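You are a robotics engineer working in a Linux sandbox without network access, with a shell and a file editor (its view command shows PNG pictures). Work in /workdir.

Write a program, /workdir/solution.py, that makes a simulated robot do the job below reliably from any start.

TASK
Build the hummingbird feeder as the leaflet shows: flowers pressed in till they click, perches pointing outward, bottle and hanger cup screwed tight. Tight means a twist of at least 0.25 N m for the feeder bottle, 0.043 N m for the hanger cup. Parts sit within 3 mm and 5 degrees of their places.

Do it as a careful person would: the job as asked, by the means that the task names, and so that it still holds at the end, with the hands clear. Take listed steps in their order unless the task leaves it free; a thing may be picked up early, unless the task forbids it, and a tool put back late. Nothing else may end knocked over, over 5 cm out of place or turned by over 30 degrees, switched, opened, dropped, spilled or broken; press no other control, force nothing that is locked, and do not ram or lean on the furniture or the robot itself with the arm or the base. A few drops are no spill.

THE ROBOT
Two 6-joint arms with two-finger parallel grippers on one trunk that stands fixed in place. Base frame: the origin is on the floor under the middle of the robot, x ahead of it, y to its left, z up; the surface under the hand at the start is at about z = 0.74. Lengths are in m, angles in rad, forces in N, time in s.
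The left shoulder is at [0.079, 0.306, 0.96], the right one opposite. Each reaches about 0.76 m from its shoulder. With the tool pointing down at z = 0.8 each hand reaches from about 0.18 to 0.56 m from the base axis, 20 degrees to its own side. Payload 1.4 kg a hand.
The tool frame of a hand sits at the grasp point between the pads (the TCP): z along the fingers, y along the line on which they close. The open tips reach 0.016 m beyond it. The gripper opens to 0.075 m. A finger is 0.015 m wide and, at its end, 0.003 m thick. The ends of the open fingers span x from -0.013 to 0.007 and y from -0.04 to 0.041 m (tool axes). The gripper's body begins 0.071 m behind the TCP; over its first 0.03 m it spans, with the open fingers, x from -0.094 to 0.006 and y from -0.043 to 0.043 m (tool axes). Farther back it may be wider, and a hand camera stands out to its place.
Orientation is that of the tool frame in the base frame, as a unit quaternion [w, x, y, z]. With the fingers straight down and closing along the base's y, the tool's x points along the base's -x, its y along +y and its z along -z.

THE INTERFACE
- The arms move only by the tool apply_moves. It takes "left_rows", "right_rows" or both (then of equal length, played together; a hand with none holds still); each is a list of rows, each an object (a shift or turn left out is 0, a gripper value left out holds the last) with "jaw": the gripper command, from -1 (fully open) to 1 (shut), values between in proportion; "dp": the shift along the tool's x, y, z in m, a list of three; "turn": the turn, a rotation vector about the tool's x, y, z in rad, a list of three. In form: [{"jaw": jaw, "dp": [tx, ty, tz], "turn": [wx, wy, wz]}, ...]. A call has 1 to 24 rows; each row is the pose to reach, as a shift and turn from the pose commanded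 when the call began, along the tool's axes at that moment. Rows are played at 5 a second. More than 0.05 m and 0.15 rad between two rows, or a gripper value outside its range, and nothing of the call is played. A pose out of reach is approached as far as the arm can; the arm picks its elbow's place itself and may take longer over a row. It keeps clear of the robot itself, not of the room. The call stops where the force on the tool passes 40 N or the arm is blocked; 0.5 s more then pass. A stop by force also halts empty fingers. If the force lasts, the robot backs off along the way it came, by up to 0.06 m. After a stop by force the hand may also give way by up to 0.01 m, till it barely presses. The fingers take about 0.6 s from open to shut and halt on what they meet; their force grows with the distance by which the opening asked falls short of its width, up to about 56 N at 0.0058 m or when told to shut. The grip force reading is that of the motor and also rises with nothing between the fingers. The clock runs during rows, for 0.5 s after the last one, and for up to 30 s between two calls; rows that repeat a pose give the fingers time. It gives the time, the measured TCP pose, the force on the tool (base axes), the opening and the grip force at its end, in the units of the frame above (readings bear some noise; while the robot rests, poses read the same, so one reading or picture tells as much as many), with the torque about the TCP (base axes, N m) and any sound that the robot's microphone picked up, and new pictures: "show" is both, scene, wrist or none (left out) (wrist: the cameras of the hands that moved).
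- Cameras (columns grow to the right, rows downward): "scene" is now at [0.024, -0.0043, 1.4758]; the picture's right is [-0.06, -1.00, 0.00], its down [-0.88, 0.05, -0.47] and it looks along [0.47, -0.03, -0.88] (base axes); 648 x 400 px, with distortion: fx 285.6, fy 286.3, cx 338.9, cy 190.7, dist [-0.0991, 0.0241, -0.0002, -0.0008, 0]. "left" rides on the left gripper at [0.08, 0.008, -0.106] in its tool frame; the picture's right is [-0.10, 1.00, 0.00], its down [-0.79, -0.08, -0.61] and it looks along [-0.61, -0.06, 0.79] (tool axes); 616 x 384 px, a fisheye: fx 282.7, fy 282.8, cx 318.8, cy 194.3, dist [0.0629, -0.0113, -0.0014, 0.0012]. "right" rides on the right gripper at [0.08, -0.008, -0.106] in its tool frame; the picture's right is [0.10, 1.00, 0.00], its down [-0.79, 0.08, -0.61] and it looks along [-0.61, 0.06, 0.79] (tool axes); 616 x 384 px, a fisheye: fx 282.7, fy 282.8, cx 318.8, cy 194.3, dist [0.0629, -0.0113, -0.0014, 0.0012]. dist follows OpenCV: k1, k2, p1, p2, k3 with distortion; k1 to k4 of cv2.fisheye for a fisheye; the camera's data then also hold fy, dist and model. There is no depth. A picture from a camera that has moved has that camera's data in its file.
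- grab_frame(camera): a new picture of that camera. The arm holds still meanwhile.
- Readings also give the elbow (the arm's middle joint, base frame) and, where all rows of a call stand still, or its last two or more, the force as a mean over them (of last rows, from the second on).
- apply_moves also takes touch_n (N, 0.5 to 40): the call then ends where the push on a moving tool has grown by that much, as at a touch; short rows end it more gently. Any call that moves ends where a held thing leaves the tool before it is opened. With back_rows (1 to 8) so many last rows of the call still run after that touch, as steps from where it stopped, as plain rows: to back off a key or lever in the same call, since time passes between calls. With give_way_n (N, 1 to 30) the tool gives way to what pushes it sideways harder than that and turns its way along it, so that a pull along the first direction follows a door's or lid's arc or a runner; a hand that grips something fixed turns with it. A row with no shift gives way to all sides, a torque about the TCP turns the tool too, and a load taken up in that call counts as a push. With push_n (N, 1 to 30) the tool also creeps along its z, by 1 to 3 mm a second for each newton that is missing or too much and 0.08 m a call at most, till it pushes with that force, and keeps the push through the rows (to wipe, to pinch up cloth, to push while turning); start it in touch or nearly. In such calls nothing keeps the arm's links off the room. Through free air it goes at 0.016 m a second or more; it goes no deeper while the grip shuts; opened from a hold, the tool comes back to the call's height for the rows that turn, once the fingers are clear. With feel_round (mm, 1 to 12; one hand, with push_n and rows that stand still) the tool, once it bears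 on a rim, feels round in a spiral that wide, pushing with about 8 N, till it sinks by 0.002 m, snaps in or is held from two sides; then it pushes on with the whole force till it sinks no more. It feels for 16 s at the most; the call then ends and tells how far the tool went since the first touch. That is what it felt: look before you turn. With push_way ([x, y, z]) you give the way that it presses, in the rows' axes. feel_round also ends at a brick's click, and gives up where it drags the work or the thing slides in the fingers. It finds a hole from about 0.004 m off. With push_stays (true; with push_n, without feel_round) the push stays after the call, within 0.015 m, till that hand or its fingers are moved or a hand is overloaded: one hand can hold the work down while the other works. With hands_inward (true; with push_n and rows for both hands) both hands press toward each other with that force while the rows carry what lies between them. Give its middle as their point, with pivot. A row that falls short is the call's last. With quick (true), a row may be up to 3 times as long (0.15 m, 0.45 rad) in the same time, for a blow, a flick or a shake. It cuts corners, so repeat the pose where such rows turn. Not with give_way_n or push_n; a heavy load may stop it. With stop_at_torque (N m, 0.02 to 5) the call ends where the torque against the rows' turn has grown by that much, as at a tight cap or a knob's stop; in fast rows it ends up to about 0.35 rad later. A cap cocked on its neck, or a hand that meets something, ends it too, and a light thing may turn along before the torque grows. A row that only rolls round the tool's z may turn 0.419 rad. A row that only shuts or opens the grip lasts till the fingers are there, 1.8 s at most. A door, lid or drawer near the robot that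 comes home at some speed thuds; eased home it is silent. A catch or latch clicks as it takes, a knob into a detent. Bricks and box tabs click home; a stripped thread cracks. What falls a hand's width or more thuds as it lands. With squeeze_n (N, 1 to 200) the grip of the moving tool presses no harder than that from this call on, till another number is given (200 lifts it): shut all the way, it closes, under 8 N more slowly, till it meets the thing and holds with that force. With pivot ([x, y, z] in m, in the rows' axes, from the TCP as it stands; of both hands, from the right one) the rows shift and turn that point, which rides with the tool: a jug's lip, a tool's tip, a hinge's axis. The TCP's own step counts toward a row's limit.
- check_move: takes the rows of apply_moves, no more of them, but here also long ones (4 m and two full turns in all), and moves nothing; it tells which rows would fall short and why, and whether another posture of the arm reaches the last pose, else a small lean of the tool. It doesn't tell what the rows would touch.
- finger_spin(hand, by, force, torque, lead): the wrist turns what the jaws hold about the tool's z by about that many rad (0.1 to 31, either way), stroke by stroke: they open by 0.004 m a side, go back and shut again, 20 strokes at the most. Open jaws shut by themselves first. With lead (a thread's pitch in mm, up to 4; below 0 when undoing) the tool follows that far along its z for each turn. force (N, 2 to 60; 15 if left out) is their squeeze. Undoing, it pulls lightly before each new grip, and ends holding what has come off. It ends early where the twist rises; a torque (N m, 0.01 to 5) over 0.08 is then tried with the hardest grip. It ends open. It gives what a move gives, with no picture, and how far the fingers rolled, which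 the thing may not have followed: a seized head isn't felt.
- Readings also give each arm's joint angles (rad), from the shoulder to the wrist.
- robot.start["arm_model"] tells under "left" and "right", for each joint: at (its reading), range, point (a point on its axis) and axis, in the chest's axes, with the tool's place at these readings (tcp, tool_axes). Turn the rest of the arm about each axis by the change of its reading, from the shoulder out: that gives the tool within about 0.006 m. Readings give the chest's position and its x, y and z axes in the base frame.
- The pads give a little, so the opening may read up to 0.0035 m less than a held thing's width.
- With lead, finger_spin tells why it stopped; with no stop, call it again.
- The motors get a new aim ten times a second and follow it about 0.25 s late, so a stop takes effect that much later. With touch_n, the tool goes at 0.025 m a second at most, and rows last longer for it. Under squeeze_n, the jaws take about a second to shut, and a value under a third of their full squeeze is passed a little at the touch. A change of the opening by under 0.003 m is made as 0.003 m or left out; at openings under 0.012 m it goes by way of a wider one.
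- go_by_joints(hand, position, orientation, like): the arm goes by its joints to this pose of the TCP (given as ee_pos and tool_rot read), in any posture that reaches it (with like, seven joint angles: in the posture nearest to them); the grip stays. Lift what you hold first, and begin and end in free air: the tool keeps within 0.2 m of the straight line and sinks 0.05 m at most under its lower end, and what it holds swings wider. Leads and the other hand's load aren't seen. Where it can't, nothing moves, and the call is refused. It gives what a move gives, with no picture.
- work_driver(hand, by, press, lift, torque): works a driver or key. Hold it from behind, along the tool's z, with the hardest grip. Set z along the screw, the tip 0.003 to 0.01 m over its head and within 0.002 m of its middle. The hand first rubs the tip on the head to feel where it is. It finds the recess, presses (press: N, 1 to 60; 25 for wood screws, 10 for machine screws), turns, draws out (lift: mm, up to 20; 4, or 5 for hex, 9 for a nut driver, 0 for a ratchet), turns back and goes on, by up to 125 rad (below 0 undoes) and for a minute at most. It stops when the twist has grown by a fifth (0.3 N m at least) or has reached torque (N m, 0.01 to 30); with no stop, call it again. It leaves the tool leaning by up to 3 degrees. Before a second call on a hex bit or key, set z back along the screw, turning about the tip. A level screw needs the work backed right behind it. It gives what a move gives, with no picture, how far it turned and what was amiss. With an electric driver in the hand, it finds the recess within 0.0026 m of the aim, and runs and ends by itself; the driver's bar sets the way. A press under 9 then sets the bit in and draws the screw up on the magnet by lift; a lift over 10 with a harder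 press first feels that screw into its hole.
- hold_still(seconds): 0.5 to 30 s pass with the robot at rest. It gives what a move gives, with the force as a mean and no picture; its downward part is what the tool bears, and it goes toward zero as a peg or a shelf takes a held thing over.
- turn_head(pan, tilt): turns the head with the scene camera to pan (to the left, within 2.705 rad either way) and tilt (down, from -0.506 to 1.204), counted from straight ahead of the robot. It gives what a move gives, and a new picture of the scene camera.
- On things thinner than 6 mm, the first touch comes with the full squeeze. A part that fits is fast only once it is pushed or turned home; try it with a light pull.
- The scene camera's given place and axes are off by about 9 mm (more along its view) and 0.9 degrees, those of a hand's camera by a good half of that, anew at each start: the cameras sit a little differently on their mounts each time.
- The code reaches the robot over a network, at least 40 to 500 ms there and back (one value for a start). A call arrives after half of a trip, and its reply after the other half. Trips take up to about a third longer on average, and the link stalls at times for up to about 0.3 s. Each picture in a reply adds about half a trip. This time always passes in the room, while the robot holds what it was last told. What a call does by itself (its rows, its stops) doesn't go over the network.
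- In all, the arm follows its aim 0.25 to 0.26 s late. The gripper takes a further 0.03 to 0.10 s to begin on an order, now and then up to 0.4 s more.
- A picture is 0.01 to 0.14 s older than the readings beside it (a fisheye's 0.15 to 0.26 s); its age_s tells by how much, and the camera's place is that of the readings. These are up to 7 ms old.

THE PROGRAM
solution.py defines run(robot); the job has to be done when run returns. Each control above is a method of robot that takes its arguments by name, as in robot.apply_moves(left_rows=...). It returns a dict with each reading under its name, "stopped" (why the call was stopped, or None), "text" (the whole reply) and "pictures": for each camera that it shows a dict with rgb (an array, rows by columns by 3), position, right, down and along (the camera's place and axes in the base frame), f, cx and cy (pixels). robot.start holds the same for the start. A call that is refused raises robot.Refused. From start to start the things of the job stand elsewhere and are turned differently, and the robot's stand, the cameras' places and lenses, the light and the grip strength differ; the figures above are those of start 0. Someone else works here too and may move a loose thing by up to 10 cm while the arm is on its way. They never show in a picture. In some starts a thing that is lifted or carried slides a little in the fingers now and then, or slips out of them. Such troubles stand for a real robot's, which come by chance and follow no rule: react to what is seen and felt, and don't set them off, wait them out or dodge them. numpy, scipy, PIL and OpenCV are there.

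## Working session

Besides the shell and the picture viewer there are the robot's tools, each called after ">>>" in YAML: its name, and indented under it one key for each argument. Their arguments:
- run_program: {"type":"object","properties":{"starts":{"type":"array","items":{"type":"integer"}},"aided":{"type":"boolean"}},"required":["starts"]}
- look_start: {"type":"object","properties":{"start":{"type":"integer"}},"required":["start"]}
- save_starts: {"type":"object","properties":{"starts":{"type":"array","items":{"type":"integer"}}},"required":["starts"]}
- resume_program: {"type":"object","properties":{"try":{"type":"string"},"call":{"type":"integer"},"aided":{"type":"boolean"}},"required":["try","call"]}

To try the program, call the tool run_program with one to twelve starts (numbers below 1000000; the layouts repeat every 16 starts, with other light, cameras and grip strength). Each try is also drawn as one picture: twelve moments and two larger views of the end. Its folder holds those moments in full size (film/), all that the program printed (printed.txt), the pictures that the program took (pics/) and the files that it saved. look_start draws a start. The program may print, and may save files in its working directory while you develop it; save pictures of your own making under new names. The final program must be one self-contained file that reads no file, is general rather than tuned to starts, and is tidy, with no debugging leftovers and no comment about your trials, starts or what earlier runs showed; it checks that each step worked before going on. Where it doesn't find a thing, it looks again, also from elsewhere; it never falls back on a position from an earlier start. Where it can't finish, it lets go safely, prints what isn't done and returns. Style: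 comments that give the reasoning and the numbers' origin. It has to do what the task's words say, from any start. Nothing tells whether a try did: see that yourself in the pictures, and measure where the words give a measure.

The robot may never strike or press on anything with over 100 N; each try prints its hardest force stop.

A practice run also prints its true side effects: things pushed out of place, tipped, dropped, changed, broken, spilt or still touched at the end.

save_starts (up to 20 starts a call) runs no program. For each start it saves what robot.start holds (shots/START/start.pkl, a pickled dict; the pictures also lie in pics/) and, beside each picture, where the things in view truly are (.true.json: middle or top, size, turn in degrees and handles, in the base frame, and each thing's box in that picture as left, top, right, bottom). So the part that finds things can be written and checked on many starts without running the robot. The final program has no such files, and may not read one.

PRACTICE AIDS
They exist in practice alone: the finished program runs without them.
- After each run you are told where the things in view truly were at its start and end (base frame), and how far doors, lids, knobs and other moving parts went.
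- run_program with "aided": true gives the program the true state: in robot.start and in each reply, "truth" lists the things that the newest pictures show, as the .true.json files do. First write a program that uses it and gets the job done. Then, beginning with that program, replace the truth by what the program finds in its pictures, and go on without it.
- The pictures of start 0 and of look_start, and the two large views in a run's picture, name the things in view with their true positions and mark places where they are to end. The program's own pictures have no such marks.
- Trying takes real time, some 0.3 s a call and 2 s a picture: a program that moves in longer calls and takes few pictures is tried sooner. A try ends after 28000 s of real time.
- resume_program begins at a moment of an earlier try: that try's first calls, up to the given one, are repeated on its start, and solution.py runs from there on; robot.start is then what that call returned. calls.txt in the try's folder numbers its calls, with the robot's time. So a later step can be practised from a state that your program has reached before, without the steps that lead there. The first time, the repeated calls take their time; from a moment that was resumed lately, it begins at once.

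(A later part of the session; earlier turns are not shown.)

```bash
cd /workdir/dev; cat src/60_scene.py src/70_motion.py
```

```text
# ---------------------------------------------------------------- what is where

def support(count):
    """The share of an outline that was found; a few points alone prove little."""
    return count[0] / (count[1] + 4)


def evidence(covariance, normal, gradient):
    """The log likelihood, but for a constant, of a measurement under a prior."""
    blend = np.eye(6) + covariance @ normal
    return (gradient @ np.linalg.solve(blend, covariance @ gradient) - np.linalg.slogdet(blend)[1]) / 2


class Fit:
    """A shape, with all that is mounted on it, laid on its edges in a view."""

    def __init__(self, view, members, others, pose, prior, reaches):
        start = pose
        for reach in reaches:
            self.measured = [pose @ local for _, local in members]
            own = [(shape, where) for (shape, _), where in zip(members, self.measured)]
            self.terms = [view.measure(shape, where, others + own, reach) for shape, where in own]
            normal, gradient, self.count = (sum(values) for values in zip(*self.terms))
            axes = adjoint(pose)
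            self.normal, drift = axes.T @ normal @ axes, to_twist(inverse(start) @ pose)
            change = np.linalg.solve(np.eye(6) + prior @ self.normal, prior @ (axes.T @ gradient + self.normal @ drift))
            pose = pose @ from_twist(change - drift)
        self.pose, self.support = pose, support(self.count)
        if members[0][0].glossy.any():
            self.distrust(apply(inverse(pose), view.pose[:3, 3])[0], members[0][0])

    def distrust(self, eye, shape):
        """Reflections shift a glossy outline and change its width, which looks like depth; seen end on, it tells no tilt."""
        sight = unit(eye - shape.centre)
        tilt = 0.01 + 0.1 * ramp(abs(sight[2]), 0.75, 0.87)
        near = adjoint(self.pose @ shift(z=np.clip(eye[2], 0.02, 0.13) if tilt > 0.02 else shape.centre[2]))
        errors = near @ np.c_[np.diag(spread(0.6 * MM, tilt)), spread(4 * MM * sight, 0), spread(0, 0.06 * np.cross(Z, sight))]
        normal, gradient, count = self.terms[0]
        blend = np.linalg.inv(np.eye(6) + normal @ errors @ errors.T)
        self.terms[0] = blend @ normal, blend @ gradient, count
        self.normal = adjoint(self.pose).T @ blend @ normal @ adjoint(self.pose)


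MOVED, ANYWHERE = 0.13, 0.3  # how far a thing is sought: others move things by up to 0.1 m
NARROW, WIDE = (5, 4, 3, 2, 2), (12, 10, 8, 6, 4, 3, 2, 2)  # how far (px) edges are sought, step by step


class Scene:
    """Both arms and all things in one estimate, and its update from pictures."""

    def __init__(self, robot):
        self.robot, self.belief, self.chance = robot, Belief(), np.random.default_rng(0)
        self.left, self.right = self.arms = [Arm(robot, self.belief, side) for side in ("left", "right")]
        self.parts = [Thing(self.belief, kind) for kind in [BASIN, COVER, BOTTLE, CUP] + [FLOWER, PERCH] * 3]
        self.boards = [Thing(self.belief, kind) for kind in BOARDS]
        self.things = self.parts + self.boards
        self.basin, self.cover, self.bottle, self.cup = self.parts[:4]
        picture = robot.turn_head(pan=0.0, tilt=1.0)["pictures"]["scene"]  # straight ahead shows the whole table
        self.head = Node(self.belief, None, camera_pose(picture), spread((5 * MM, 5 * MM, 9 * MM), 0.012))

    def other(self, arm):
        return self.right if arm is self.left else self.left

    def family(self, thing):
        return [thing] + [part for part in self.things if part.known and part.parent is thing]

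    def members(self, thing):
        back = inverse(thing.pose())
        return [(part.shape, back @ part.pose()) for part in self.family(thing)]

    def bodies(self, without):
        return ([(thing.shape, thing.pose()) for thing in self.things if thing.known and thing not in without]
                + [(shape, arm.pose()) for arm in self.arms if arm.hand not in without
                   for shape in (fingers_shape(arm.width), HAND_BODY)])

    def known_points(self, without, spacing=3 * MM):
        clouds = [apply(part.pose(), part.shape.skin(spacing)[0]) for part in self.parts if part.known and part not in without]
        return np.vstack(clouds + [np.zeros((0, 3))])

    def relative(self, node, other):
        """How a node's pose as seen from another changes with the estimated quantities, in its own axes."""
        return adjoint(inverse(node.pose())) @ (node.jacobian() - other.jacobian())

    def doubt(self, node, other):
        rows = self.relative(node, other)
        return rows @ self.belief.covariance @ rows.T

    def linearised(self, view, nodes, fit):
        """A fit as normal equations for all estimated quantities."""
        normal, gradient = 0, 0
        for node, measured, (node_normal, node_gradient, _) in zip(nodes, fit.measured, fit.terms):
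            own, rows = adjoint(measured), self.relative(node, view.camera)
            weight = own.T @ node_normal @ own
            miss = to_twist(inverse(measured) @ view.pose @ inverse(view.camera.pose()) @ node.pose())
            normal, gradient = normal + rows.T @ weight @ rows, gradient + rows.T @ (own.T @ node_gradient - weight @ miss)
        return normal, gradient

    def update(self, view, nodes, fit):
        for _ in range(3):
            covariance = self.belief.step(*self.linearised(view, nodes, fit))
        self.belief.accept(covariance)
        view.pose = view.camera.pose()

    def see_fingers(self, arm, view):
        """The fingers' outline ties the camera to the hand.  Tells whether it was found."""
        fingers, prior = [(fingers_shape(arm.width), np.eye(4))], self.doubt(arm.hand, arm.camera)
        # The camera may be farther off its place than edges are sought, most of all along its view.
        starts = view.pose @ combos(shift([0, -0.006, 0.006]), shift(y=[0, -0.006, 0.006]), shift(z=[0, -0.012, 0.012]))
        fit = max((Fit(view, fingers, [], start @ inverse(view.pose) @ arm.pose(), prior, (8, 6, 4, 3, 2, 2)) for start in starts),
                  key=lambda fit: fit.support)
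        if fit.support > 0.55:
            self.update(view, [arm.hand], fit)
        return fit.support > 0.55

    def rematch(self, view, thing, reach):
        """Poses near the believed one, shifted and turned on the table, that suit the colours in a view."""
        spacing = 0.7 * match_cell(thing.shape.radius)
        skins = [(apply(local, shape.skin(spacing)[0]), shape.skin(spacing)[1]) for shape, local in self.members(thing)]
        turns = turn(Z, np.arange(-55, 61 if reach < ANYWHERE else 301, 5) * DEG) @ frame(thing.pose()[:3, :3])
        return match_poses([view], np.vstack([s[0] for s in skins]), np.concatenate([s[1] for s in skins]), turns,
                           thing.middle(), reach, (0,) if thing.slack is SLACK_LEVEL else (0, 0.008), 3,
                           self.known_points(self.family(thing)))

    def observe(self, view, thing, reach=MOVED):
        """Update the estimate with a thing's outline in a view.  Tells whether it was found.

        If it is not where it should be, it is sought as far as it may have slid or, by reach, been moved.
        With no reach it is taken to have stayed put.
        """
        view.pose = view.camera.pose()
        family, members, pose = self.family(thing), self.members(thing), thing.pose()
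        others, tight, slack = self.bodies(family), self.doubt(thing, view.camera), thing.blur(thing.slack) * (reach > 0)
        sure = 0.5 if self.bottle in family else 0.62  # reflections break up the bottle's outline
        fit = Fit(view, members, others, pose, tight, NARROW)
        if fit.support < sure + 0.15 and (reach or thing.parent):
            starts = [pose]
            if fit.support < sure and thing.parent is None:
                starts += self.rematch(view, thing, reach)
            elif fit.support < sure and reach:
                starts += list(pose @ from_twist(1.5 * np.vstack([np.eye(6), -np.eye(6)]) * thing.slack @ thing.give().T))
            for start in starts:
                wide = Fit(view, members, others, start, tight + slack, WIDE)
                if wide.support > fit.support + (0.06 if start is pose or thing.parent is None else 0.12):
                    fit = wide
                if fit.support > sure + 0.15:
                    break
        if fit.support < sure - 0.15 or fit.count[0] < 18:
            return False
        miss = fit.normal @ to_twist(inverse(pose) @ fit.pose)
        moved = evidence(tight + slack, fit.normal, miss) > evidence(tight, fit.normal, miss) + 3
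        if moved and (fit.support < sure - 0.05 or fit.count[0] < 28):
            return False
        if moved and thing.slack is SLACK_LEVEL:
            thing.stand(fit.pose, 0.02)
        elif moved:
            thing.put(thing.parent, fit.pose, thing.slack, thing.slack)
        self.update(view, family, fit)
        if thing.slack is SLACK_LOOSE:
            self.ground(thing)
        return True

    def ground(self, thing):
        """A loose part that is found near the table's top, or under it, rests on it."""
        points = apply(thing.pose(), thing.shape.vertices)
        lowest = points[points[:, 2].argmin()]
        miss = TABLE - lowest[2]
        if miss > -3 * MM:
            row = np.r_[Z, np.cross(lowest, Z)] @ thing.jacobian() / (1.5 * MM)
            self.belief.accept(self.belief.step(np.outer(row, row), row * miss / (1.5 * MM)))

    def identify(self, views, place, things):
        """Which of these unplaced things lies at a place, and how, by the last two views.  The arm has not moved since."""
        retry, views = len(views) > 2, views[-2:]
        # It may lie on a board or, if it has been dropped there, on the basin.
        tried, lifts = [], np.arange(0, 0.04 if np.linalg.norm(place - self.basin.middle()) < 0.08 else 0.011, 0.005)
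        for thing in {thing.kind: thing for thing in things}.values():
            kind = thing.kind
            points, colours = kind.shape.skin(0.7 * match_cell(kind.shape.radius))
            level = turn(Z, circle(round(kind.period / (3 * DEG)), kind.period)) if kind.level else None
            for turns in (level, kind.tumbles):
                if turns is None or (kind.level and turns is not level and tried[-1][0] > 0.55):
                    continue
                flat = turns is level
                # Both views together tell most, but only where the arm's error is the same in both.
                poses = [pose for some, heights in ((views, lifts), (views[:1], (0,)), (views[1:], (0,)))
                         for pose in match_poses(some, points, colours, turns, place, 0.02 + 0.7 * kind.shape.radius,
                                                 (0,) if flat else heights, 2 if flat else 4, self.known_points(()))]
                if thing in self.boards:  # its colour, so like the table's, may not tell its heading
                    poses += list(shift(*place[:2], TABLE) @ level[::4])
                fits = [self.judge(views, kind.shape, pose, flat) + (thing, flat) for pose in poses]
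                tried.append(max(fits, key=lambda entry: entry[0]))
        score, pose, thing, flat = max(tried, key=lambda entry: entry[0])
        for twist in self.chance.normal(0, spread(2 * MM, 0.18), (12, 6)):  # out of a false minimum
            if 0.4 < score < 0.82 and not flat:
                start = pose @ shift(*thing.shape.centre) @ from_twist(twist) @ shift(*-thing.shape.centre)
                score, pose = max((score, pose), self.judge(views, thing.shape, start, flat), key=lambda entry: entry[0])
        # Reflections break up the bottle's outline; a board's is faint, and may be half hidden under parts.
        if score < (0.48 if thing.kind is BOTTLE else 0.6 if thing in self.parts else 0.45 if retry else 0.55):
            return None
        if thing.kind is BOTTLE:  # it is eight-sided and lies on one of its flats
            pose = pose @ turn(Z, np.arctan2(pose[2, 1], pose[2, 0]))
        if flat:
            thing.stand(pose, 3 * MM)
        else:
            thing.put(None, pose, spread(3 * MM, 0.1), SLACK_LOOSE)
        self.observe(views[-1], thing, 0)
        return thing

    def judge(self, views, shape, pose, flat):
        """A guessed pose refined on the views in turn, each of which may be off by its own error; and its support."""
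        members, others, counts = [(shape, np.eye(4))], self.bodies(()), []
        doubt = prior = np.diag((spread((0.01, 0.01, 2 * MM), (0.005, 0.005, 0.1)) if flat else spread(8 * MM, 0.25)) ** 2)
        for view, reaches in zip(views * 2, (WIDE, WIDE, WIDE[2:], WIDE[2:])):
            fit = Fit(view, members, others, pose, doubt, reaches)
            doubt = np.linalg.inv(np.linalg.inv(prior) + fit.normal) + np.diag(spread(2.5 * MM, 0.01) ** 2)
            pose, counts = fit.pose, counts + [fit.count]
            if len(counts) == 2 and max(map(support, counts)) < 0.3:
                break
        return support(sum(counts[-2:])), pose


# ---------------------------------------------------------------- paths

# The robot's own deck and the arms' feet on it, triangulated from the cameras: front, half width, bottom, top.
DECK, FEET = (0.159, 0.43, 0.795, 0.861), (0.13, 0.4, 0.86, 0.93)
SHY = 0.01  # by check_move, the robot keeps its arms about this far from them
ROOM = 0.02  # clearance sought on free paths: the arm runs up to 0.01 m off its aim
WALL_YS = np.arange(-0.7, 0.6, 0.02)


def from_deck(points):
    x, y, z = np.moveaxis(points, -1, 0)
    return np.min([np.linalg.norm(np.maximum([x - front, abs(y) - half, np.maximum(bottom - z, z - top)], 0), axis=0)
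                   for front, half, bottom, top in (DECK, FEET)], 0)


def from_refusal(arm, postures, opening):
    """How far the arm, by its readings, stays from where the robot stops it before the deck."""
    centres, radii = arm_spheres(arm.origin @ link_frames(arm.sign, postures), opening)
    return (from_deck(centres) - radii).min(-1) - SHY


class Motion(Scene):
    """Clearances, routes, and places to look from."""

    def __init__(self, robot):
        super().__init__(robot)
        self.wall, self.edge = np.full(len(WALL_YS), 9.0), 0.0  # x of the leaflets' feet and the table's near edge
        self.wary = 0.045  # the arms' bulk keeps this much farther from the leaflets; less once they are calibrated

    def clearance(self, centres, radii, without=(), limit=ROOM, table=True):
        """The least gap from each set of spheres (..., n, 3) to the room and the things that nobody holds."""
        x, y, z = np.moveaxis(centres, -1, 0)
        lean = np.minimum(0.25 * (z - TABLE), 0.055) - self.wary * ramp(radii, 0.003, 0.01)
        wall = np.hypot(np.maximum(np.interp(y, WALL_YS, self.wall) + lean - x, 0), np.maximum(z - TABLE - 0.27, 0))
        # Brushing the table does no harm, so it counts as 2 mm farther away.
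        gap = np.minimum(np.minimum(z - TABLE + 2 * MM if table else 1, np.minimum(wall, from_deck(centres))) - radii, limit)
        radii = np.broadcast_to(radii, gap.shape)
        for thing in self.things:
            if thing.known and thing not in without and all(thing is not arm.held for arm in self.arms):
                near = np.linalg.norm(centres - thing.middle(), axis=-1) < thing.shape.radius + radii + limit
                for some in (near & (radii < 0.008), near & (radii >= 0.008)):
                    if some.any():
                        reach = limit + radii[some].max()
                        distance = thing.shape.distance(apply(inverse(thing.pose()), centres[some]), reach)
                        gap[some] = np.minimum(gap[some], distance - radii[some])
        return gap.min(-1)

    def spheres(self, arm, postures, without=()):
        """Spheres round the arm and what it holds."""
        frames = arm.joints.frames(postures)
        centres, radii = arm_spheres(frames, arm.width)
        if arm.held and arm.held not in without:
            points = apply(arm.held.value, arm.held.shape.skin(8 * MM)[0])
            centres = np.concatenate([centres, apply(frames[..., 5, :, :], points)], -2)
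            radii = np.r_[radii, np.full(len(points), 2 * MM)]
        return centres, radii

    def room(self, arm, postures, elbow_room=0.0):
        """The arm's clearance in these postures; the other arm counts as nearer by elbow_room."""
        centres, radii = self.spheres(arm, postures)
        other_centres, other_radii = self.spheres(self.other(arm), self.other(arm).q)
        apart = np.array([gaps(some, radii, other_centres, other_radii).min() for some in centres])
        return np.min([self.clearance(centres, radii), apart - elbow_room, from_refusal(arm, postures, arm.width)], 0)

    def free(self, arm, corners, ends):
        """Whether a path keeps its distance.  Near the ends, given as (place, clearance), it only has to gain on theirs."""
        postures = np.vstack([np.linspace(a, b, int(abs(b - a).max() / 0.045) + 2) for a, b in zip(corners, corners[1:])])
        places = arm.read_pose(postures)[:, :3, 3]
        needed = np.minimum(*(gap - 2 * MM + 0.15 * np.linalg.norm(places - place, axis=1) for place, gap in ends))
        needed = np.minimum(needed, 0.9 * ROOM)
        return all((self.room(arm, postures[k::3]) >= needed[k::3]).all() for k in range(min(3, len(postures))))

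    def plain_ways(self, arm, goal, ends):
        """Free ways that go straight, or first and last up or along the fingers."""
        poses = arm.joints.frames(np.array([arm.q, goal]))[:, 5]
        lifts = shift([0, -0.03, -0.07, -0.03], 0, [0.04, 0.08, 0.1, 0.17])
        raised = [[[]] + [[q] for q in arm.solve(np.vstack([lifts @ pose, pose @ shift(z=[-0.045])])) if leeway(q) > 0] for pose in poses]
        # Far from its ends a path stays high if it can, as something may have been moved under it.
        low = (poses[:, 2, 3] < TABLE + 0.085) & (np.linalg.norm(poses[0, :2, 3] - poses[1, :2, 3]) > 0.08)
        ways = sorted(((a, b) for a in raised[0] for b in raised[1]), key=lambda way: (np.array([len(way[0]), len(way[1])]) != low).sum())
        return (a + b + [goal] for a, b in ways if self.free(arm, [arm.q] + a + b + [goal], ends))

    def winding_ways(self, arm, goal, ends):
        """Free ways through tight places: from each end grows a tree of random steps, mostly upward, till they see each other."""
        trees = [[arm.q]], [[goal]]
        for k in range(240):
            tree, other = trees[k % 2], trees[1 - k % 2]
            path = tree[self.chance.integers(len(tree), size=2).max()]  # young branches are preferred
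            pose = arm.joints.frames(path[-1])[5]
            step = self.chance.normal(spread(0.04 * Z, 0), spread(0.04, 0.3)) * self.chance.choice([0.3, 1])
            q = arm.solve((shift(*step[:3]) @ pose @ from_twist(step * spread(0, 1)))[None])[0]
            if leeway(q) > 0 and self.free(arm, [path[-1], q], ends):
                tree.append(path + [q])
                rest = other[self.chance.integers(len(other), size=2).max()]
                if self.free(arm, [q, rest[-1]], ends):
                    way = tree[-1] + rest[::-1]
                    yield self.shortened(arm, way[::-1] if k % 2 else way, ends)

    def shortened(self, arm, way, ends):
        """A way without its start and its needless corners."""
        if len(way) == 1:
            return []
        k = next((k for k in range(len(way) - 1, 1, -1) if self.free(arm, [way[0], way[k]], ends)), 1)
        return [way[k]] + self.shortened(arm, way[k:], ends)

    def route(self, arm, goal, then=()):
        """Corners of a free path to a posture, or None.  then: postures that the robot also has to allow from there."""
        if leeway(goal) < -0.02 or not np.isfinite(then).all():
            return None
        both = np.array([arm.q, goal])
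        ends = list(zip(arm.read_pose(both)[:, :3, 3], self.room(arm, both)))
        for ways in (self.plain_ways, self.winding_ways):
            for way in islice(ways(arm, goal, ends), 2):
                if arm.allowed(way + list(then)):
                    return way
        return None

    def go(self, arm, goal, then=()):
        corners = self.route(arm, goal, then)
        if corners is None:
            raise Blocked(f"the {arm.side} arm finds no free way")
        arm.travel(corners)

    def park(self, *arms):
        """To the side, out of the other arm's way and the head camera's sight."""
        for arm in arms:
            goal = arm.solve((shift(0.24, -0.47 * arm.sign, 0.96) @ turn(Z, -0.5 * arm.sign) @ DOWN)[None])[0]
            if abs(goal - arm.q).max() > 0.1:
                self.go(arm, goal)

    def make_room(self, arm, point):
        if np.linalg.norm(self.other(arm).pose()[:2, 3] - point[:2]) < 0.4:
            self.park(self.other(arm))

    def look(self, arm, *where, **how):
        self.post(arm, *where, **how)
        return arm.view()

    def post(self, arm, point, unlike=(), distance=0.16, height=0.03, without=()):
        """Take the arm's camera near a point, from a direction unlike the given ones.

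        height: the hand stays that far above the table, for things not yet known.
        """
        turns = combos(turn(Z, circle(12)), turn(Y, np.array([10, -15, -35]) * DEG), turn(X, np.array([-25, 0, 25]) * DEG), DOWN)
        # Above the picture's middle, so that the fingers stay short of the point and do not hide it.
        aims = [np.array([0, -np.sin(up), np.cos(up)]) * distance * k for up in (0.15, 0.32, 0.48) for k in (1, 1.15, 1.35, 1.6)]
        poses = shift(*point) @ combos(turns, shift(*-apply(arm.camera.value, np.array(aims)).T))
        postures = arm.solve(poses)
        eyes = (poses @ arm.camera.value)[:, :3, 3]
        ways = unit(point - eyes)
        cost = (np.linalg.norm(point - eyes, axis=1) / 0.04 + 0.6 * np.linalg.norm(postures - arm.q, axis=1)
                + 4 * ramp(ways[:, 2], -0.5, -0.2) + sum(4 * ramp(ways @ way, 0.5, 1.0) for way in unlike))
        good = np.flatnonzero((leeway(postures) > 0.1) & (poses[:, 2, 3] > TABLE + height + 0.02))
        other = self.spheres(self.other(arm), self.other(arm).q, without)

        def suits(k):
            sight = point - ways[k] * np.arange(0.03, 0.13, 0.008)[:, None]
            return (min(gaps(sight, 0.0, *other).min(), self.clearance(sight, 0.0, without)) > 6 * MM
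                    and self.room(arm, postures[k][None], 0.025)[0] > 0.8 * ROOM)

        for k in islice(filter(suits, good[np.argsort(cost[good])]), 0, 40, 8):  # neighbours in rank would fail alike
            corners = self.route(arm, postures[k])
            if corners:
                return arm.travel(corners)
        raise Blocked(f"the {arm.side} arm finds no place to look from")
```

```bash
cd /workdir/dev; cat lg.sh win.sh; for s in 83 86 89 91 92 93 94 95 96 98 106 122; do echo "== $s"; grep -E "FAILED" ../runs/048_start$s/log.txt | cut -c1-110 | head -12; grep -c "snap" ../runs/048_start$s/log.txt; tail -n 2 ../runs/048_start$s/printed.txt | cut -c1-200; done
```

```text
#!/bin/bash
# lg.sh RUN [level]: brief log
f=$(ls -d /workdir/runs/$1* | head -1)/log.txt
if [ "$2" = v ]; then P="XXX"; elif [ "$2" = m ]; then P="settle . ok|obs . .* ok|<fetch|<mount|^   |<plan $|>work"
elif [ "$2" = s ]; then grep -E "FAILED|IDENT.*None|take_aim|NONE|<screw|in_place|REFUSED|apply_moves: [^h]|Error|CHECKPOINT mounted|plan_slide.*->|lay_down|<load" $f | cut -c1-${W:-150}; exit
else P="settle |obs . .* ok|<fetch|<mount|^   |<watch|<press|fingers [LR] sup|CHECKPOINT held|^  File|IDENT.*B\(|sup 0.00 n 0|<turn_down|<sweep|<plan $|>work"; fi
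grep -v -E "$P" $f | cut -c1-${W:-175}
#!/bin/bash
# win.sh RUN from to [pattern to drop]
awk -F'[][]' -v a=$2 -v b=$3 '$2>=a && $2<=b' /workdir/runs/$1/log.txt | grep -v -E "${4:-settle . ok|obs . .* ok|sup 0.00 n 0|<fetch|<mount|<plan $|>work|CHECKPOINT held|<watch|<press|<turn_down|<sweep}" | cut -c1-${W:-170}
== 83
[228] FAILED the left hand does not get to the flower
[610] FAILED the left arm finds no place to look from
[611] FAILED the left arm finds no place to look from
[730] FAILED no hand can mount the hanger cup as it is held
[812] FAILED something is in the way of the hanger cup
[967] FAILED the hanger cup is not where it was
[975] FAILED the hanger cup is not where it was
3
Trying again: something is in the way of the hanger cup.
undone [] real 2727 cpu 268
== 86
[247] FAILED the left arm finds no free way
[741] FAILED no hand can mount the hanger cup as it is held
[782] FAILED the hanger cup is not where it was
[786] FAILED the hanger cup is not where it was
3
Trying again: no hand can mount the hanger cup as it is held.
undone [] real 2436 cpu 210
== 89
[469] FAILED the left arm finds no place to look from
[470] FAILED the left arm finds no place to look from
3
undone [] real 2106 cpu 164
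== 91
[238] FAILED the flower is not where it was
3
undone [] real 2293 cpu 181
== 92
[481] FAILED no hand can mount the perch as it is held
3
Trying again: no hand can mount the perch as it is held.
undone [] real 2448 cpu 183
== 93
[281] FAILED the flower is not where it was
[292] FAILED the flower is not where it was
[339] FAILED the flower has not clicked
3
Trying again: the flower has not clicked.
undone [] real 2161 cpu 161
== 94
[760] FAILED no hand can mount the hanger cup as it is held
3
Trying again: no hand can mount the hanger cup as it is held.
undone [] real 2554 cpu 215
== 95
[245] FAILED the left camera does not find the flower
[294] FAILED the flower is not where it was
[378] FAILED the left fingers have not closed on the flower
[800] FAILED the right arm stopped: stopped in row 9 (right hand): the held thing left the tool; the commanded
3
Trying again: the right arm stopped: stopped in row 9 (right hand): the held thing left the tool; the commanded pose is now the measured one.
undone [] real 2552 cpu 211
== 96
[164] FAILED the left arm stopped: stopped in row 5 (left hand): the held thing left the tool; the commanded p
[329] FAILED the right hand does not get to the flower
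[419] FAILED the right hand does not get to the perch
[460] FAILED the right hand does not get to the perch
[501] FAILED the right hand does not get to the perch
[568] FAILED the right hand does not get to the perch
[614] FAILED the right hand does not get to the perch
[664] FAILED the right hand does not get to the perch
[738] FAILED the right hand does not get to the perch
[780] FAILED the right hand does not get to the perch
[823] FAILED the right hand does not get to the perch
[889] FAILED the right hand does not get to the perch
3
Giving up the right hand does not get to the perch
undone ['perch 1', 'perch 2', 'perch 3', 'bottle', 'hanger cup'] real 2088 cpu 308
== 98
[370] FAILED no hand can mount the perch as it is held
[454] FAILED no hand can mount the perch as it is held
[513] FAILED the left arm finds no free way
[711] FAILED the right arm finds no place to look from
[766] FAILED the right arm finds no place to look from
[821] FAILED the bottle does not go into its seat
[1094] FAILED the right arm finds no place to look from
[1099] FAILED the left arm stopped: out of reach
[1146] FAILED the right arm finds no place to look from
[1149] FAILED the right arm finds no place to look from
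3
Trying again: the left arm stopped: out of reach.
undone [] real 3229 cpu 286
== 106
[392] FAILED the perch is not where it was
3
undone [] real 2075 cpu 141
== 122
3
undone [] real 1978 cpu 133
```

```bash
cd /workdir/dev; W=170 sh win.sh 048_start83 740 830 | head -90
```

```text
[740] obs R cup NO sup 0.03 0.03 0.04 0.02 0.03 0.02 0.04 0.04 0.03 0.04 0.05 0.05 0.04 0.03 n 179 rel [0.0 0.0 0.0 mm 0.0 0.0 0.0 deg] own 0.0 1.0s
[745] obs R basin NO sup 0.17 0.18 0.05 0.04 0.05 n 316 rel [0.0 0.0 0.0 mm 0.0 0.0 0.0 deg] own 0.0 1.6s
[745] obs R cup NO sup 0.00 0.00 0.00 0.01 0.01 0.01 0.00 0.00 0.01 0.00 0.00 0.02 0.00 0.00 n 205 rel [0.0 0.0 0.0 mm 0.0 0.0 0.0 deg] own 0.0 0.7s
[756] IDENT at [0.427 0.109] -> cup(403.0 122.3 41.0 | yaw 132.0 tilt 137.3) [0.7  0.7  0.69 0.69 0.68 0.68] 4.7s
[756] <plan_slide (385.4 -46.4 0.9 | yaw -57.5 tilt 0.1) unease 0.3 edge 0.285 none
[756] >grasp left cup (403.0 122.3 41.0 | yaw 132.0 tilt 137.3) k704 w19 at [-6.001  3.465 -3.43 ] z [ 0.612 -0.354  0.707] open 35 tilt 3 c 2.1
[767] <take width 20.5 grip off [-0.5 0.6 -1.1 mm 1.7 0.7 0.1 deg]
[767] >hand_over left k504 w45 at [ 0.  -0.  32.8] z [-0.  0. -1.] at (410.8 96.1 154.3 | yaw 124.2 tilt 104.7)
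[785] obs R cup NO sup 0.47 0.51 0.49 0.49 0.48 0.52 0.48 0.43 0.50 0.46 0.48 0.46 0.48 0.49 n 212 rel [0.0 0.0 0.0 mm 0.0 0.0 0.0 deg] own 0.0 0.6s
[785] <hand_over width 45.5 grip off [0.2 -0.3 1.4 mm -0.2 0.2 0.1 deg]
[785] >insert right seat [  0.    0.  158.8] basin (385.4 -46.1 1.2 | yaw -57.5 tilt 0.0)
[797] obs L cup NO sup 0.45 0.45 n 72 rel [0.0 0.0 0.0 mm 0.0 0.0 0.0 deg] own 0.0 0.1s
[801] obs L cup NO sup 0.44 0.42 n 66 rel [0.0 0.0 0.0 mm 0.0 0.0 0.0 deg] own 0.0 0.1s
[807] settle r NO 3 [1.4 0.1 -9.3 mm -0.2 0.3 0.4 deg] -> [1.0 -0.1 -9.3 mm -0.2 0.3 0.1 deg]
[808] >take_aim right lag [ -8.  39.  37. -32. -18.  -9.] F [-1.6 -0.1 10.9]
[810] <plunge aim [  0.    0.  158.8] at [ 1.9  0.3 23. ] mouth 11.0 F [-1.3 -1.8  1.6]
[812] FAILED something is in the way of the hanger cup
[812] >lay_down right cup
[824] obs R cup NO sup 0.21 0.23 0.25 0.25 0.20 0.16 0.28 0.26 0.19 0.18 0.32 0.26 0.20 0.26 n 166 rel [0.0 0.0 0.0 mm 0.0 0.0 0.0 deg] own 0.0 0.9s
[827] obs R cup NO sup 0.00 0.00 0.00 0.00 0.00 0.00 0.00 0.00 0.00 0.00 0.00 0.00 0.00 0.00 n 213 rel [0.0 0.0 0.0 mm 0.0 0.0 0.0 deg] own 0.0 1.0s
```

```bash
cd /workdir/dev; W=190 sh win.sh 048_start83 765 812 'XXX' | head -90; python3 ov.py 048:83 767-812
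```

```text
[767] obs L cup ok sup 0.71 0.71 n 112 rel [0.0 0.5 -0.5 mm 1.6 0.2 -1.3 deg] own 0.7 0.1s
[767] CHECKPOINT held0 t=1349 cpu=182
[767] <take width 20.5 grip off [-0.5 0.6 -1.1 mm 1.7 0.7 0.1 deg]
[767] CHECKPOINT held cup t=1349 cpu=182
[767] <fetch None
[767] >hand_over left k504 w45 at [ 0.  -0.  32.8] z [-0.  0. -1.] at (410.8 96.1 154.3 | yaw 124.2 tilt 104.7)
[771] obs L cup ok sup 0.65 0.68 n 113 rel [-0.0 0.0 -0.2 mm -0.1 0.0 -0.1 deg] own 0.2 0.1s
[776] obs R cup ok sup 0.54 0.55 0.54 0.56 0.55 0.54 0.55 0.56 0.54 0.56 0.54 0.54 0.54 0.55 n 171 rel [0.2 -0.4 0.7 mm -0.5 -0.0 -0.2 deg] own 0.0 0.7s
[777] settle r ok 0 [0.4 -0.6 1.1 mm -0.1 -0.0 -0.1 deg] -> [0.4 -0.6 1.1 mm -0.1 -0.0 -0.1 deg]
[778] obs R cup ok sup 0.56 0.54 0.54 0.53 0.53 0.54 0.53 0.54 0.54 0.53 0.54 0.52 0.54 0.56 n 184 rel [0.1 -0.4 -0.4 mm -0.1 -0.1 -0.2 deg] own 0.0 0.6s
[779] settle r ok 0 [0.2 -0.6 1.2 mm -0.1 0.2 0.0 deg] -> [0.2 -0.6 1.2 mm -0.1 0.2 0.0 deg]
[785] obs R cup NO sup 0.47 0.51 0.49 0.49 0.48 0.52 0.48 0.43 0.50 0.46 0.48 0.46 0.48 0.49 n 212 rel [0.0 0.0 0.0 mm 0.0 0.0 0.0 deg] own 0.0 0.6s
[785] <hand_over width 45.5 grip off [0.2 -0.3 1.4 mm -0.2 0.2 0.1 deg]
[785] >insert right seat [  0.    0.  158.8] basin (385.4 -46.1 1.2 | yaw -57.5 tilt 0.0)
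[792] obs R basin ok sup 0.74 n 585 rel [0.4 2.3 1.6 mm 0.0 0.1 0.1 deg] own 1.6 0.3s
[792] obs R cup ok sup 0.58 0.62 0.61 0.60 0.60 0.62 0.58 0.58 0.56 0.55 0.56 0.62 0.63 0.61 n 207 rel [-0.4 -0.2 0.6 mm 0.2 0.1 -0.4 deg] own 0.7 1.1s
[792] <watch 2/1 in base (-1.8 -3.5 185.2 | yaw 59.4 tilt 0.4) sd [0.7 0.6 0.7 mm 0.4 0.5 1.3 deg] F -0.4
[797] obs R basin ok sup 0.74 n 583 rel [0.1 0.1 -0.0 mm -0.1 0.0 -0.0 deg] own 0.2 0.4s
[797] obs R cup ok sup 0.58 0.62 0.63 0.58 0.61 0.61 0.58 0.58 0.58 0.56 0.58 0.61 0.61 0.62 n 208 rel [0.0 0.0 0.1 mm 0.1 -0.0 -0.1 deg] own 0.1 1.4s
[797] obs L basin ok sup 0.82 n 563 rel [-3.2 -0.9 -2.6 mm -0.1 0.4 0.2 deg] own 0.8 0.3s
[797] obs L cup NO sup 0.45 0.45 n 72 rel [0.0 0.0 0.0 mm 0.0 0.0 0.0 deg] own 0.0 0.1s
[797] <watch 2/2 in base (-1.7 -3.9 185.4 | yaw 59.2 tilt 0.4) sd [0.5 0.5 0.5 mm 0.3 0.4 0.9 deg] F -0.4
[801] obs R basin ok sup 0.77 n 577 rel [0.0 0.1 -0.1 mm 0.0 0.0 -0.0 deg] own 0.1 0.4s
[801] obs R cup ok sup 0.55 0.58 0.56 0.56 0.56 0.59 0.55 0.56 0.56 0.53 0.55 0.60 0.56 0.60 n 208 rel [0.0 -0.0 0.0 mm 0.0 -0.0 -0.1 deg] own 0.1 1.6s
[801] obs L basin ok sup 0.84 n 559 rel [0.0 -0.1 -0.2 mm 0.0 -0.0 0.1 deg] own 0.1 0.3s
[801] obs L cup NO sup 0.44 0.42 n 66 rel [0.0 0.0 0.0 mm 0.0 0.0 0.0 deg] own 0.0 0.1s
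[801] <watch 2/2 in base (-1.7 -4.0 185.6 | yaw 59.2 tilt 0.3) sd [0.5 0.4 0.5 mm 0.2 0.3 0.8 deg] F -0.4
[804] obs R basin ok sup 0.78 n 571 rel [1.0 -1.1 -0.7 mm -0.2 -0.1 -0.1 deg] own 0.3 0.3s
[804] obs R cup ok sup 0.57 0.57 0.55 0.56 0.59 0.60 0.56 0.55 0.55 0.55 0.53 0.54 0.55 0.61 n 208 rel [0.0 0.0 0.0 mm 0.0 -0.0 -0.1 deg] own 0.0 1.2s
[804] obs L basin ok sup 0.83 n 564 rel [0.1 -0.1 0.2 mm 0.0 -0.0 0.0 deg] own 0.0 0.3s
[804] obs L cup ok sup 0.50 0.51 n 66 rel [0.5 -0.2 0.9 mm -0.1 -0.1 -0.2 deg] own 0.7 0.1s
[804] <watch 2/2 in base (-0.6 -1.3 182.1 | yaw 59.6 tilt 0.4) sd [0.4 0.4 0.3 mm 0.2 0.3 0.7 deg] F 4.5
[807] settle r NO 3 [1.4 0.1 -9.3 mm -0.2 0.3 0.4 deg] -> [1.0 -0.1 -9.3 mm -0.2 0.3 0.1 deg]
[808] >take_aim right lag [ -8.  39.  37. -32. -18.  -9.] F [-1.6 -0.1 10.9]
[810] <press [-0. -0. -4.] z 216.3 F [-1.3, -1.8, 1.6] w 45.5
[810] <plunge aim [  0.    0.  158.8] at [ 1.9  0.3 23. ] mouth 11.0 F [-1.3 -1.8  1.6]
[812] obs R basin ok sup 0.76 n 571 rel [-1.4 -1.4 -0.3 mm -0.2 0.3 0.0 deg] own 0.2 0.4s
[812] obs R cup ok sup 0.50 0.55 0.55 0.52 0.55 0.57 0.53 0.53 0.53 0.52 0.50 0.53 0.55 0.56 n 207 rel [-0.0 0.0 -0.0 mm 0.0 -0.0 0.1 deg] own 0.1 1.2s
[812] obs L basin ok sup 0.74 n 563 rel [0.2 -0.1 0.2 mm -0.0 -0.0 -0.0 deg] own 0.1 0.4s
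[812] obs L cup ok sup 0.43 0.52 n 64 rel [0.3 -0.2 0.6 mm -0.0 -0.0 -0.1 deg] own 0.3 0.1s
[812] <watch 2/2 in base (1.4 2.5 182.6 | yaw 59.9 tilt 2.0) sd [0.4 0.4 0.3 mm 0.2 0.2 0.6 deg] F 1.6
[812] FAILED something is in the way of the hanger cup
[812] >lay_down right cup
21
```

View /workdir/tmp/a.png

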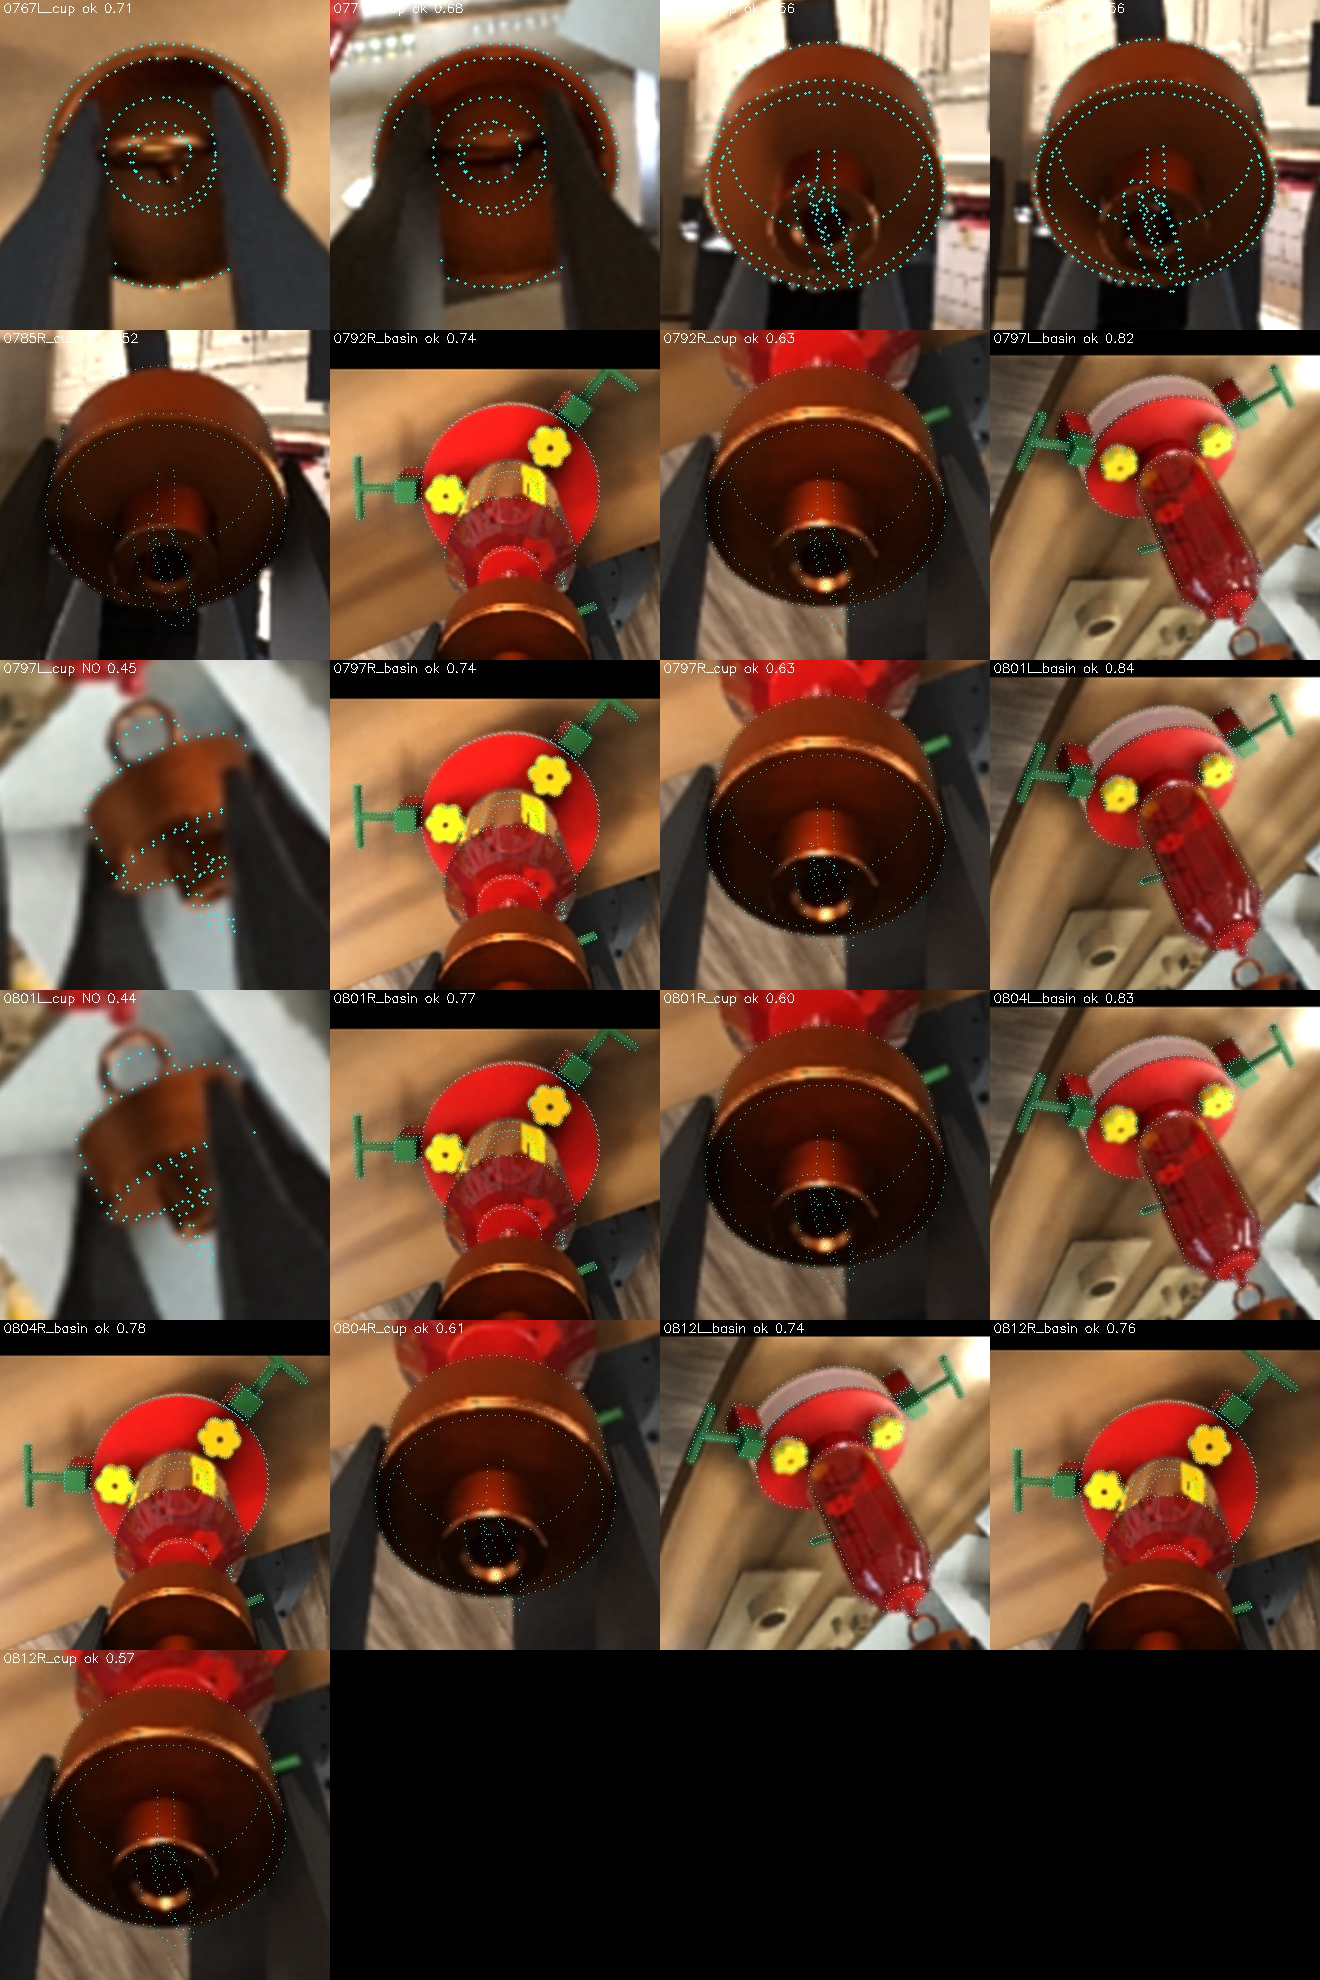

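```bash
cd /workdir/dev; cat src/55_kinds.py; grep -n "def cup_shape" -A22 src/20_shapes.py; cat off.py; python3 ov.py 048:83 750-766
```

```text
# ---------------------------------------------------------------- the kinds of things, and how to hold them

class Grips:
    """Hand poses in a part's frame, with the width between the pads and whether they do for mounting."""

    def __init__(self, shape, spots, weight):
        """spots: (middle between the pads, turns of the closing line y, width, mm from the fingertips, mounts)."""
        poses, widths, mounts = [], [], []
        for middle, turns, width, inset, mount in spots:
            some = combos(shift(*np.multiply(middle, MM)), turns, turn(Y, circle(24)), turn(Z, [0, np.pi]),
                          shift(z=(inset - FINGER[-1, 0]) * MM))
            some = some[self.gap(shape, some, (width + 5) * MM) > 1.5 * MM]
            poses.append(some)
            widths += [width * MM] * len(some)
            mounts.append(-some[:, 2, 2] > mount)
        self.poses, self.widths, self.mounts = np.concatenate(poses), np.array(widths), np.concatenate(mounts)
        # Thin spots make poor grips, and so do those far from the middle of a heavy part: it may swing round.
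        levers = np.linalg.norm(self.poses[:, :3, 3] - shape.centre, axis=1)
        self.costs = 0.8 * (self.widths < 6 * MM) + 4 * ramp(weight * levers, 0.07, 0.09)

    @staticmethod
    def gap(shape, poses, opening):
        """How near the fingers are to the part itself."""
        hand = hand_spheres(opening)
        return (shape.distance(apply(poses, hand[:, :3]), 0.05) - hand[:, 3]).min(-1)


class Kind:
    """period: the turn about z after which it looks the same.  tumbles: the orientations to try when it may
    lie any way.  level: it normally stands flat.  squeeze, weight: in N."""

    def __init__(self, name, shape, colour, period, tumbles=None, level=False, spots=(), squeeze=25, weight=0.0, screwed=False):
        self.name, self.shape, self.colour, self.period = name, shape, colour, period
        self.tumbles, self.level, self.squeeze, self.weight, self.screwed = tumbles, level, squeeze, weight, screwed
        self.grips = Grips(shape, spots, weight) if spots else None


def half_turn(count):
    return turn(Z, circle(count, np.pi))


# A grip mounts its part if the fingers point down the part's axis at least this well (a cosine).
# What is to be screwed has to be held straight from behind.
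SLANTED, STRAIGHT, NEVER = 0.49, 0.999, 2
BASIN = Kind("basin", basin_shape(), CLEAR, 2 * np.pi / 3, level=True, weight=2.0,
             spots=[((x, y, 15), turn(Z, angle), 16.6, 5.5, NEVER) for (x, y), angle in zip(on_thirds(SOCKET_CIRCLE + 3), THIRDS)])
COVER = Kind("cover", cover_shape(), RED, 2 * np.pi / 3, all_turns(120, 4, 2 * np.pi / 3), level=True,
             spots=[((0, 0, z), half_turn(9), 46.6, 5.5, SLANTED) for z in (12, 14.5)])
FLOWER = Kind("flower", flower_shape(), YELLOW, np.pi / 3, all_turns(100, 2, np.pi / 3),
              spots=[((0, 0, 20), half_turn(3), 22.9, 4.5, SLANTED), ((0, 0, 5), half_turn(6), 7.4, 5, NEVER),
                     ((0, 0, 20), turn(Z, 30 * DEG) @ half_turn(3), 24.9, 4.5, NEVER)])
PERCH = Kind("perch", perch_shape(), GREEN, 2 * np.pi, all_turns(150, 20),
             spots=[((0, 0, 28), half_turn(1), 13.1, 6, SLANTED), ((2, 0, 31), half_turn(1), 13.1, 4.5, SLANTED),
                    ((0, 0, 8), half_turn(2), 10.1, 5, NEVER), ((21, 0, 25), turn(X, circle(12, np.pi)), 5, 4, NEVER)]
             + [((33.5, y, 25), turn(Y, circle(12, np.pi)) @ turn(Z, np.pi / 2), 5, 4, NEVER) for y in (-13, 13)])
BOTTLE = Kind("bottle", bottle_shape(), RED, 0, all_turns(500, 1), squeeze=45, weight=1.6, screwed=True,
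              spots=[((0, 0, z), half_turn(4), 55, 10, mount) for z, mount in ((42, NEVER), (56, NEVER), (80, NEVER), (108, STRAIGHT))]
              + [((0, 0, 9), half_turn(12), 25.2, 6, NEVER)])
CUP = Kind("hanger cup", cup_shape(), COPPER, np.pi, all_turns(180, 3, np.pi), squeeze=15, screwed=True,
           spots=[((0, 0, 24), half_turn(12), 45.2, 6, STRAIGHT), ((0, 0, 3.5), half_turn(12), 18.8, 5, NEVER)])
# The boards that the parts came on are only known as obstacles.
BOARDS = [Kind("flower board", flower_board_shape(), BOARD, np.pi, level=True),
          Kind("perch board", perch_board_shape(), BOARD, 2 * np.pi, level=True),
          Kind("bottle rack", rack_shape(), BOARD, 2 * np.pi, level=True)]
# The gripper's body and roll housing, as far as they hide things from the other camera.
HAND_BODY = Shape([(prism(oblong(-94, 6, -43, 43), -101, -57), NOTHING), (prism(ring(32, 10, (-44, 0)), -200, -100), NOTHING)])

# How far a thing may have shifted unseen: standing flat, lying any way, in the fingers, mounted.
SLACK_LEVEL, SLACK_LOOSE = spread((0.02, 0.02, 0), (0, 0, 0.2)), spread(0.008, 0.15)
SLACK_HELD, SLACK_MOUNTED = spread(3 * MM, 0.15), spread(2.5 * MM, 0.1)


class Thing(Node):
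    def __init__(self, belief, kind):
        self.kind, self.shape, self.known, self.slack = kind, kind.shape, False, SLACK_LOOSE
        self.failed, self.turned = [], 0.0  # the picks that did not work; how far it has been screwed down
        super().__init__(belief, None, np.eye(4), np.zeros(6))

    def give(self):
        """Its motions for shifts along and turns about the axes in which it gives: at its middle, its seat or the pads."""
        seat = np.eye(4) if isinstance(self.parent, Thing) else inverse(self.value)
        axes = adjoint(shift(*self.shape.centre) if self.parent is None else seat)
        axes[5] *= self.kind.period > 0  # no picture shows a round thing's turn about its axis
        return axes

    def blur(self, deviation):
        return self.give() @ super().blur(deviation) @ self.give().T

    def put(self, parent, pose, deviation, slack):
        self.reset(parent, pose if parent is None else inverse(parent.pose()) @ pose, deviation)
        self.known, self.slack = True, slack

    def lose(self):
        self.put(None, self.pose(), SLACK_LOOSE, SLACK_LOOSE)
        self.known = False

    def stand(self, pose, doubt):
        """Level on the table at this place and heading."""
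        pose = shift(pose[0, 3], pose[1, 3], TABLE) @ turn(Z, heading(pose))
        self.put(None, pose, spread((doubt, doubt, 1 * MM), (0.003, 0.003, doubt / 0.04)), SLACK_LEVEL)

    def trouble(self, arm):
        """An added cost for each grip: those like one that has failed are tried last."""
        poses = self.kind.grips.poses
        return sum((3 * ramp(angle_between(poses, pick.grip), 0.7, 0) for pick in self.failed if pick.arm is arm), np.zeros(len(poses)))

    def middle(self):
        return apply(self.pose(), self.shape.centre)[0]


168:def cup_shape(boss=9.4, bore=5.2, under=12.9, outer=22.6, inner=20.3, rim=32.8, eye=8.6, eye_z=47, wire=1.6):
169-    wall = [(bore, 9), (bore, 0), (boss, 0), (boss, under), (outer, under), (outer, rim), (inner, rim), (inner, under + 2)]
170-    hoop = lathe([(eye + wire * np.cos(a), wire * np.sin(a)) for a in circle(6)], 14, hollow=True)
171-    return Shape([(lathe(wall, 24), COPPER), (rod((0, 0, under), (0, 0, eye_z - eye), wire), COPPER),
172-                  (placed(hoop, shift(z=eye_z) @ turn(X, np.pi / 2)), COPPER)])
173-
174-
175-def board_shape(length, width, fittings):
176-    slab = prism(oblong(-length / 2, length / 2, -width / 2, width / 2), 0, 8)
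177-    return Shape([(solid, BOARD) for solid in [slab] + fittings])
178-
179-
180-def rack_shape(ring_x=-46, outer=22.2, inner=14.4, top=29.6, pin_x=48, pin=2.5, pin_top=21):
181-    return board_shape(190, 90, [tube(outer, inner, 7, top, 20, (ring_x, 0)),
182-                                 prism(ring(pin, 8, (pin_x, 0)), 7, pin_top)])
183-
184-
185-def flower_board_shape(pitch=77, outer=9.2, inner=4.6, top=23):
186-    return board_shape(220, 60, [tube(outer, inner, 7, top, 12, (x, 0)) for x in (-pitch, 0, pitch)])
187-
188-
189-def perch_board_shape(pitch=76.6, socket_y=18.2, outer=10, inner=5.9, socket_top=23.8, post_y=-16.3, post_x=6, post=3.9, top=28.6):
190-    places = (-pitch, 0, pitch)
"""offline views"""
from t7 import *
import json
def pics(run):
    calls=[int(l.split()[0]) for l in open(run+'/calls.txt') if 'grab_frame' in l or 'turn_head' in l]
    fs=sorted((f for f in glob.glob(f'{run}/pics/*.png') if '/000_' not in f),key=lambda f:int(f.split('/')[-1].split('_')[0]))
    return dict(zip(calls[-len(fs):],fs))
def plays(run):
    out=[];f=open(run+'/fr.pkl','rb')
    try:
        while 1: out.append(pickle.load(f))
    except EOFError: return out
def pic(f):
    d=json.load(open(f[:-4]+'.json'));d['rgb']=cv2.imread(f)[:,:,::-1];return d
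def goto(job,run,call):
    for arm in job.arms:
        p=[x for x in plays(run) if x['side']==arm.side and x['n']<=call]
        if p: arm.joints.read=p[-1]['q'];arm.hand.value=arm.hand.prior=np.eye(4)
def view_at(job,run,call):
    f=pics(run)[call];goto(job,run,call);P_=pic(f)
    if 'scene' in f: return View(P_,job.head,colour_cast(P_['rgb']))
    arm=job.left if 'left' in f else job.right
    return View(P_,arm.camera,arm.cast)
4
```

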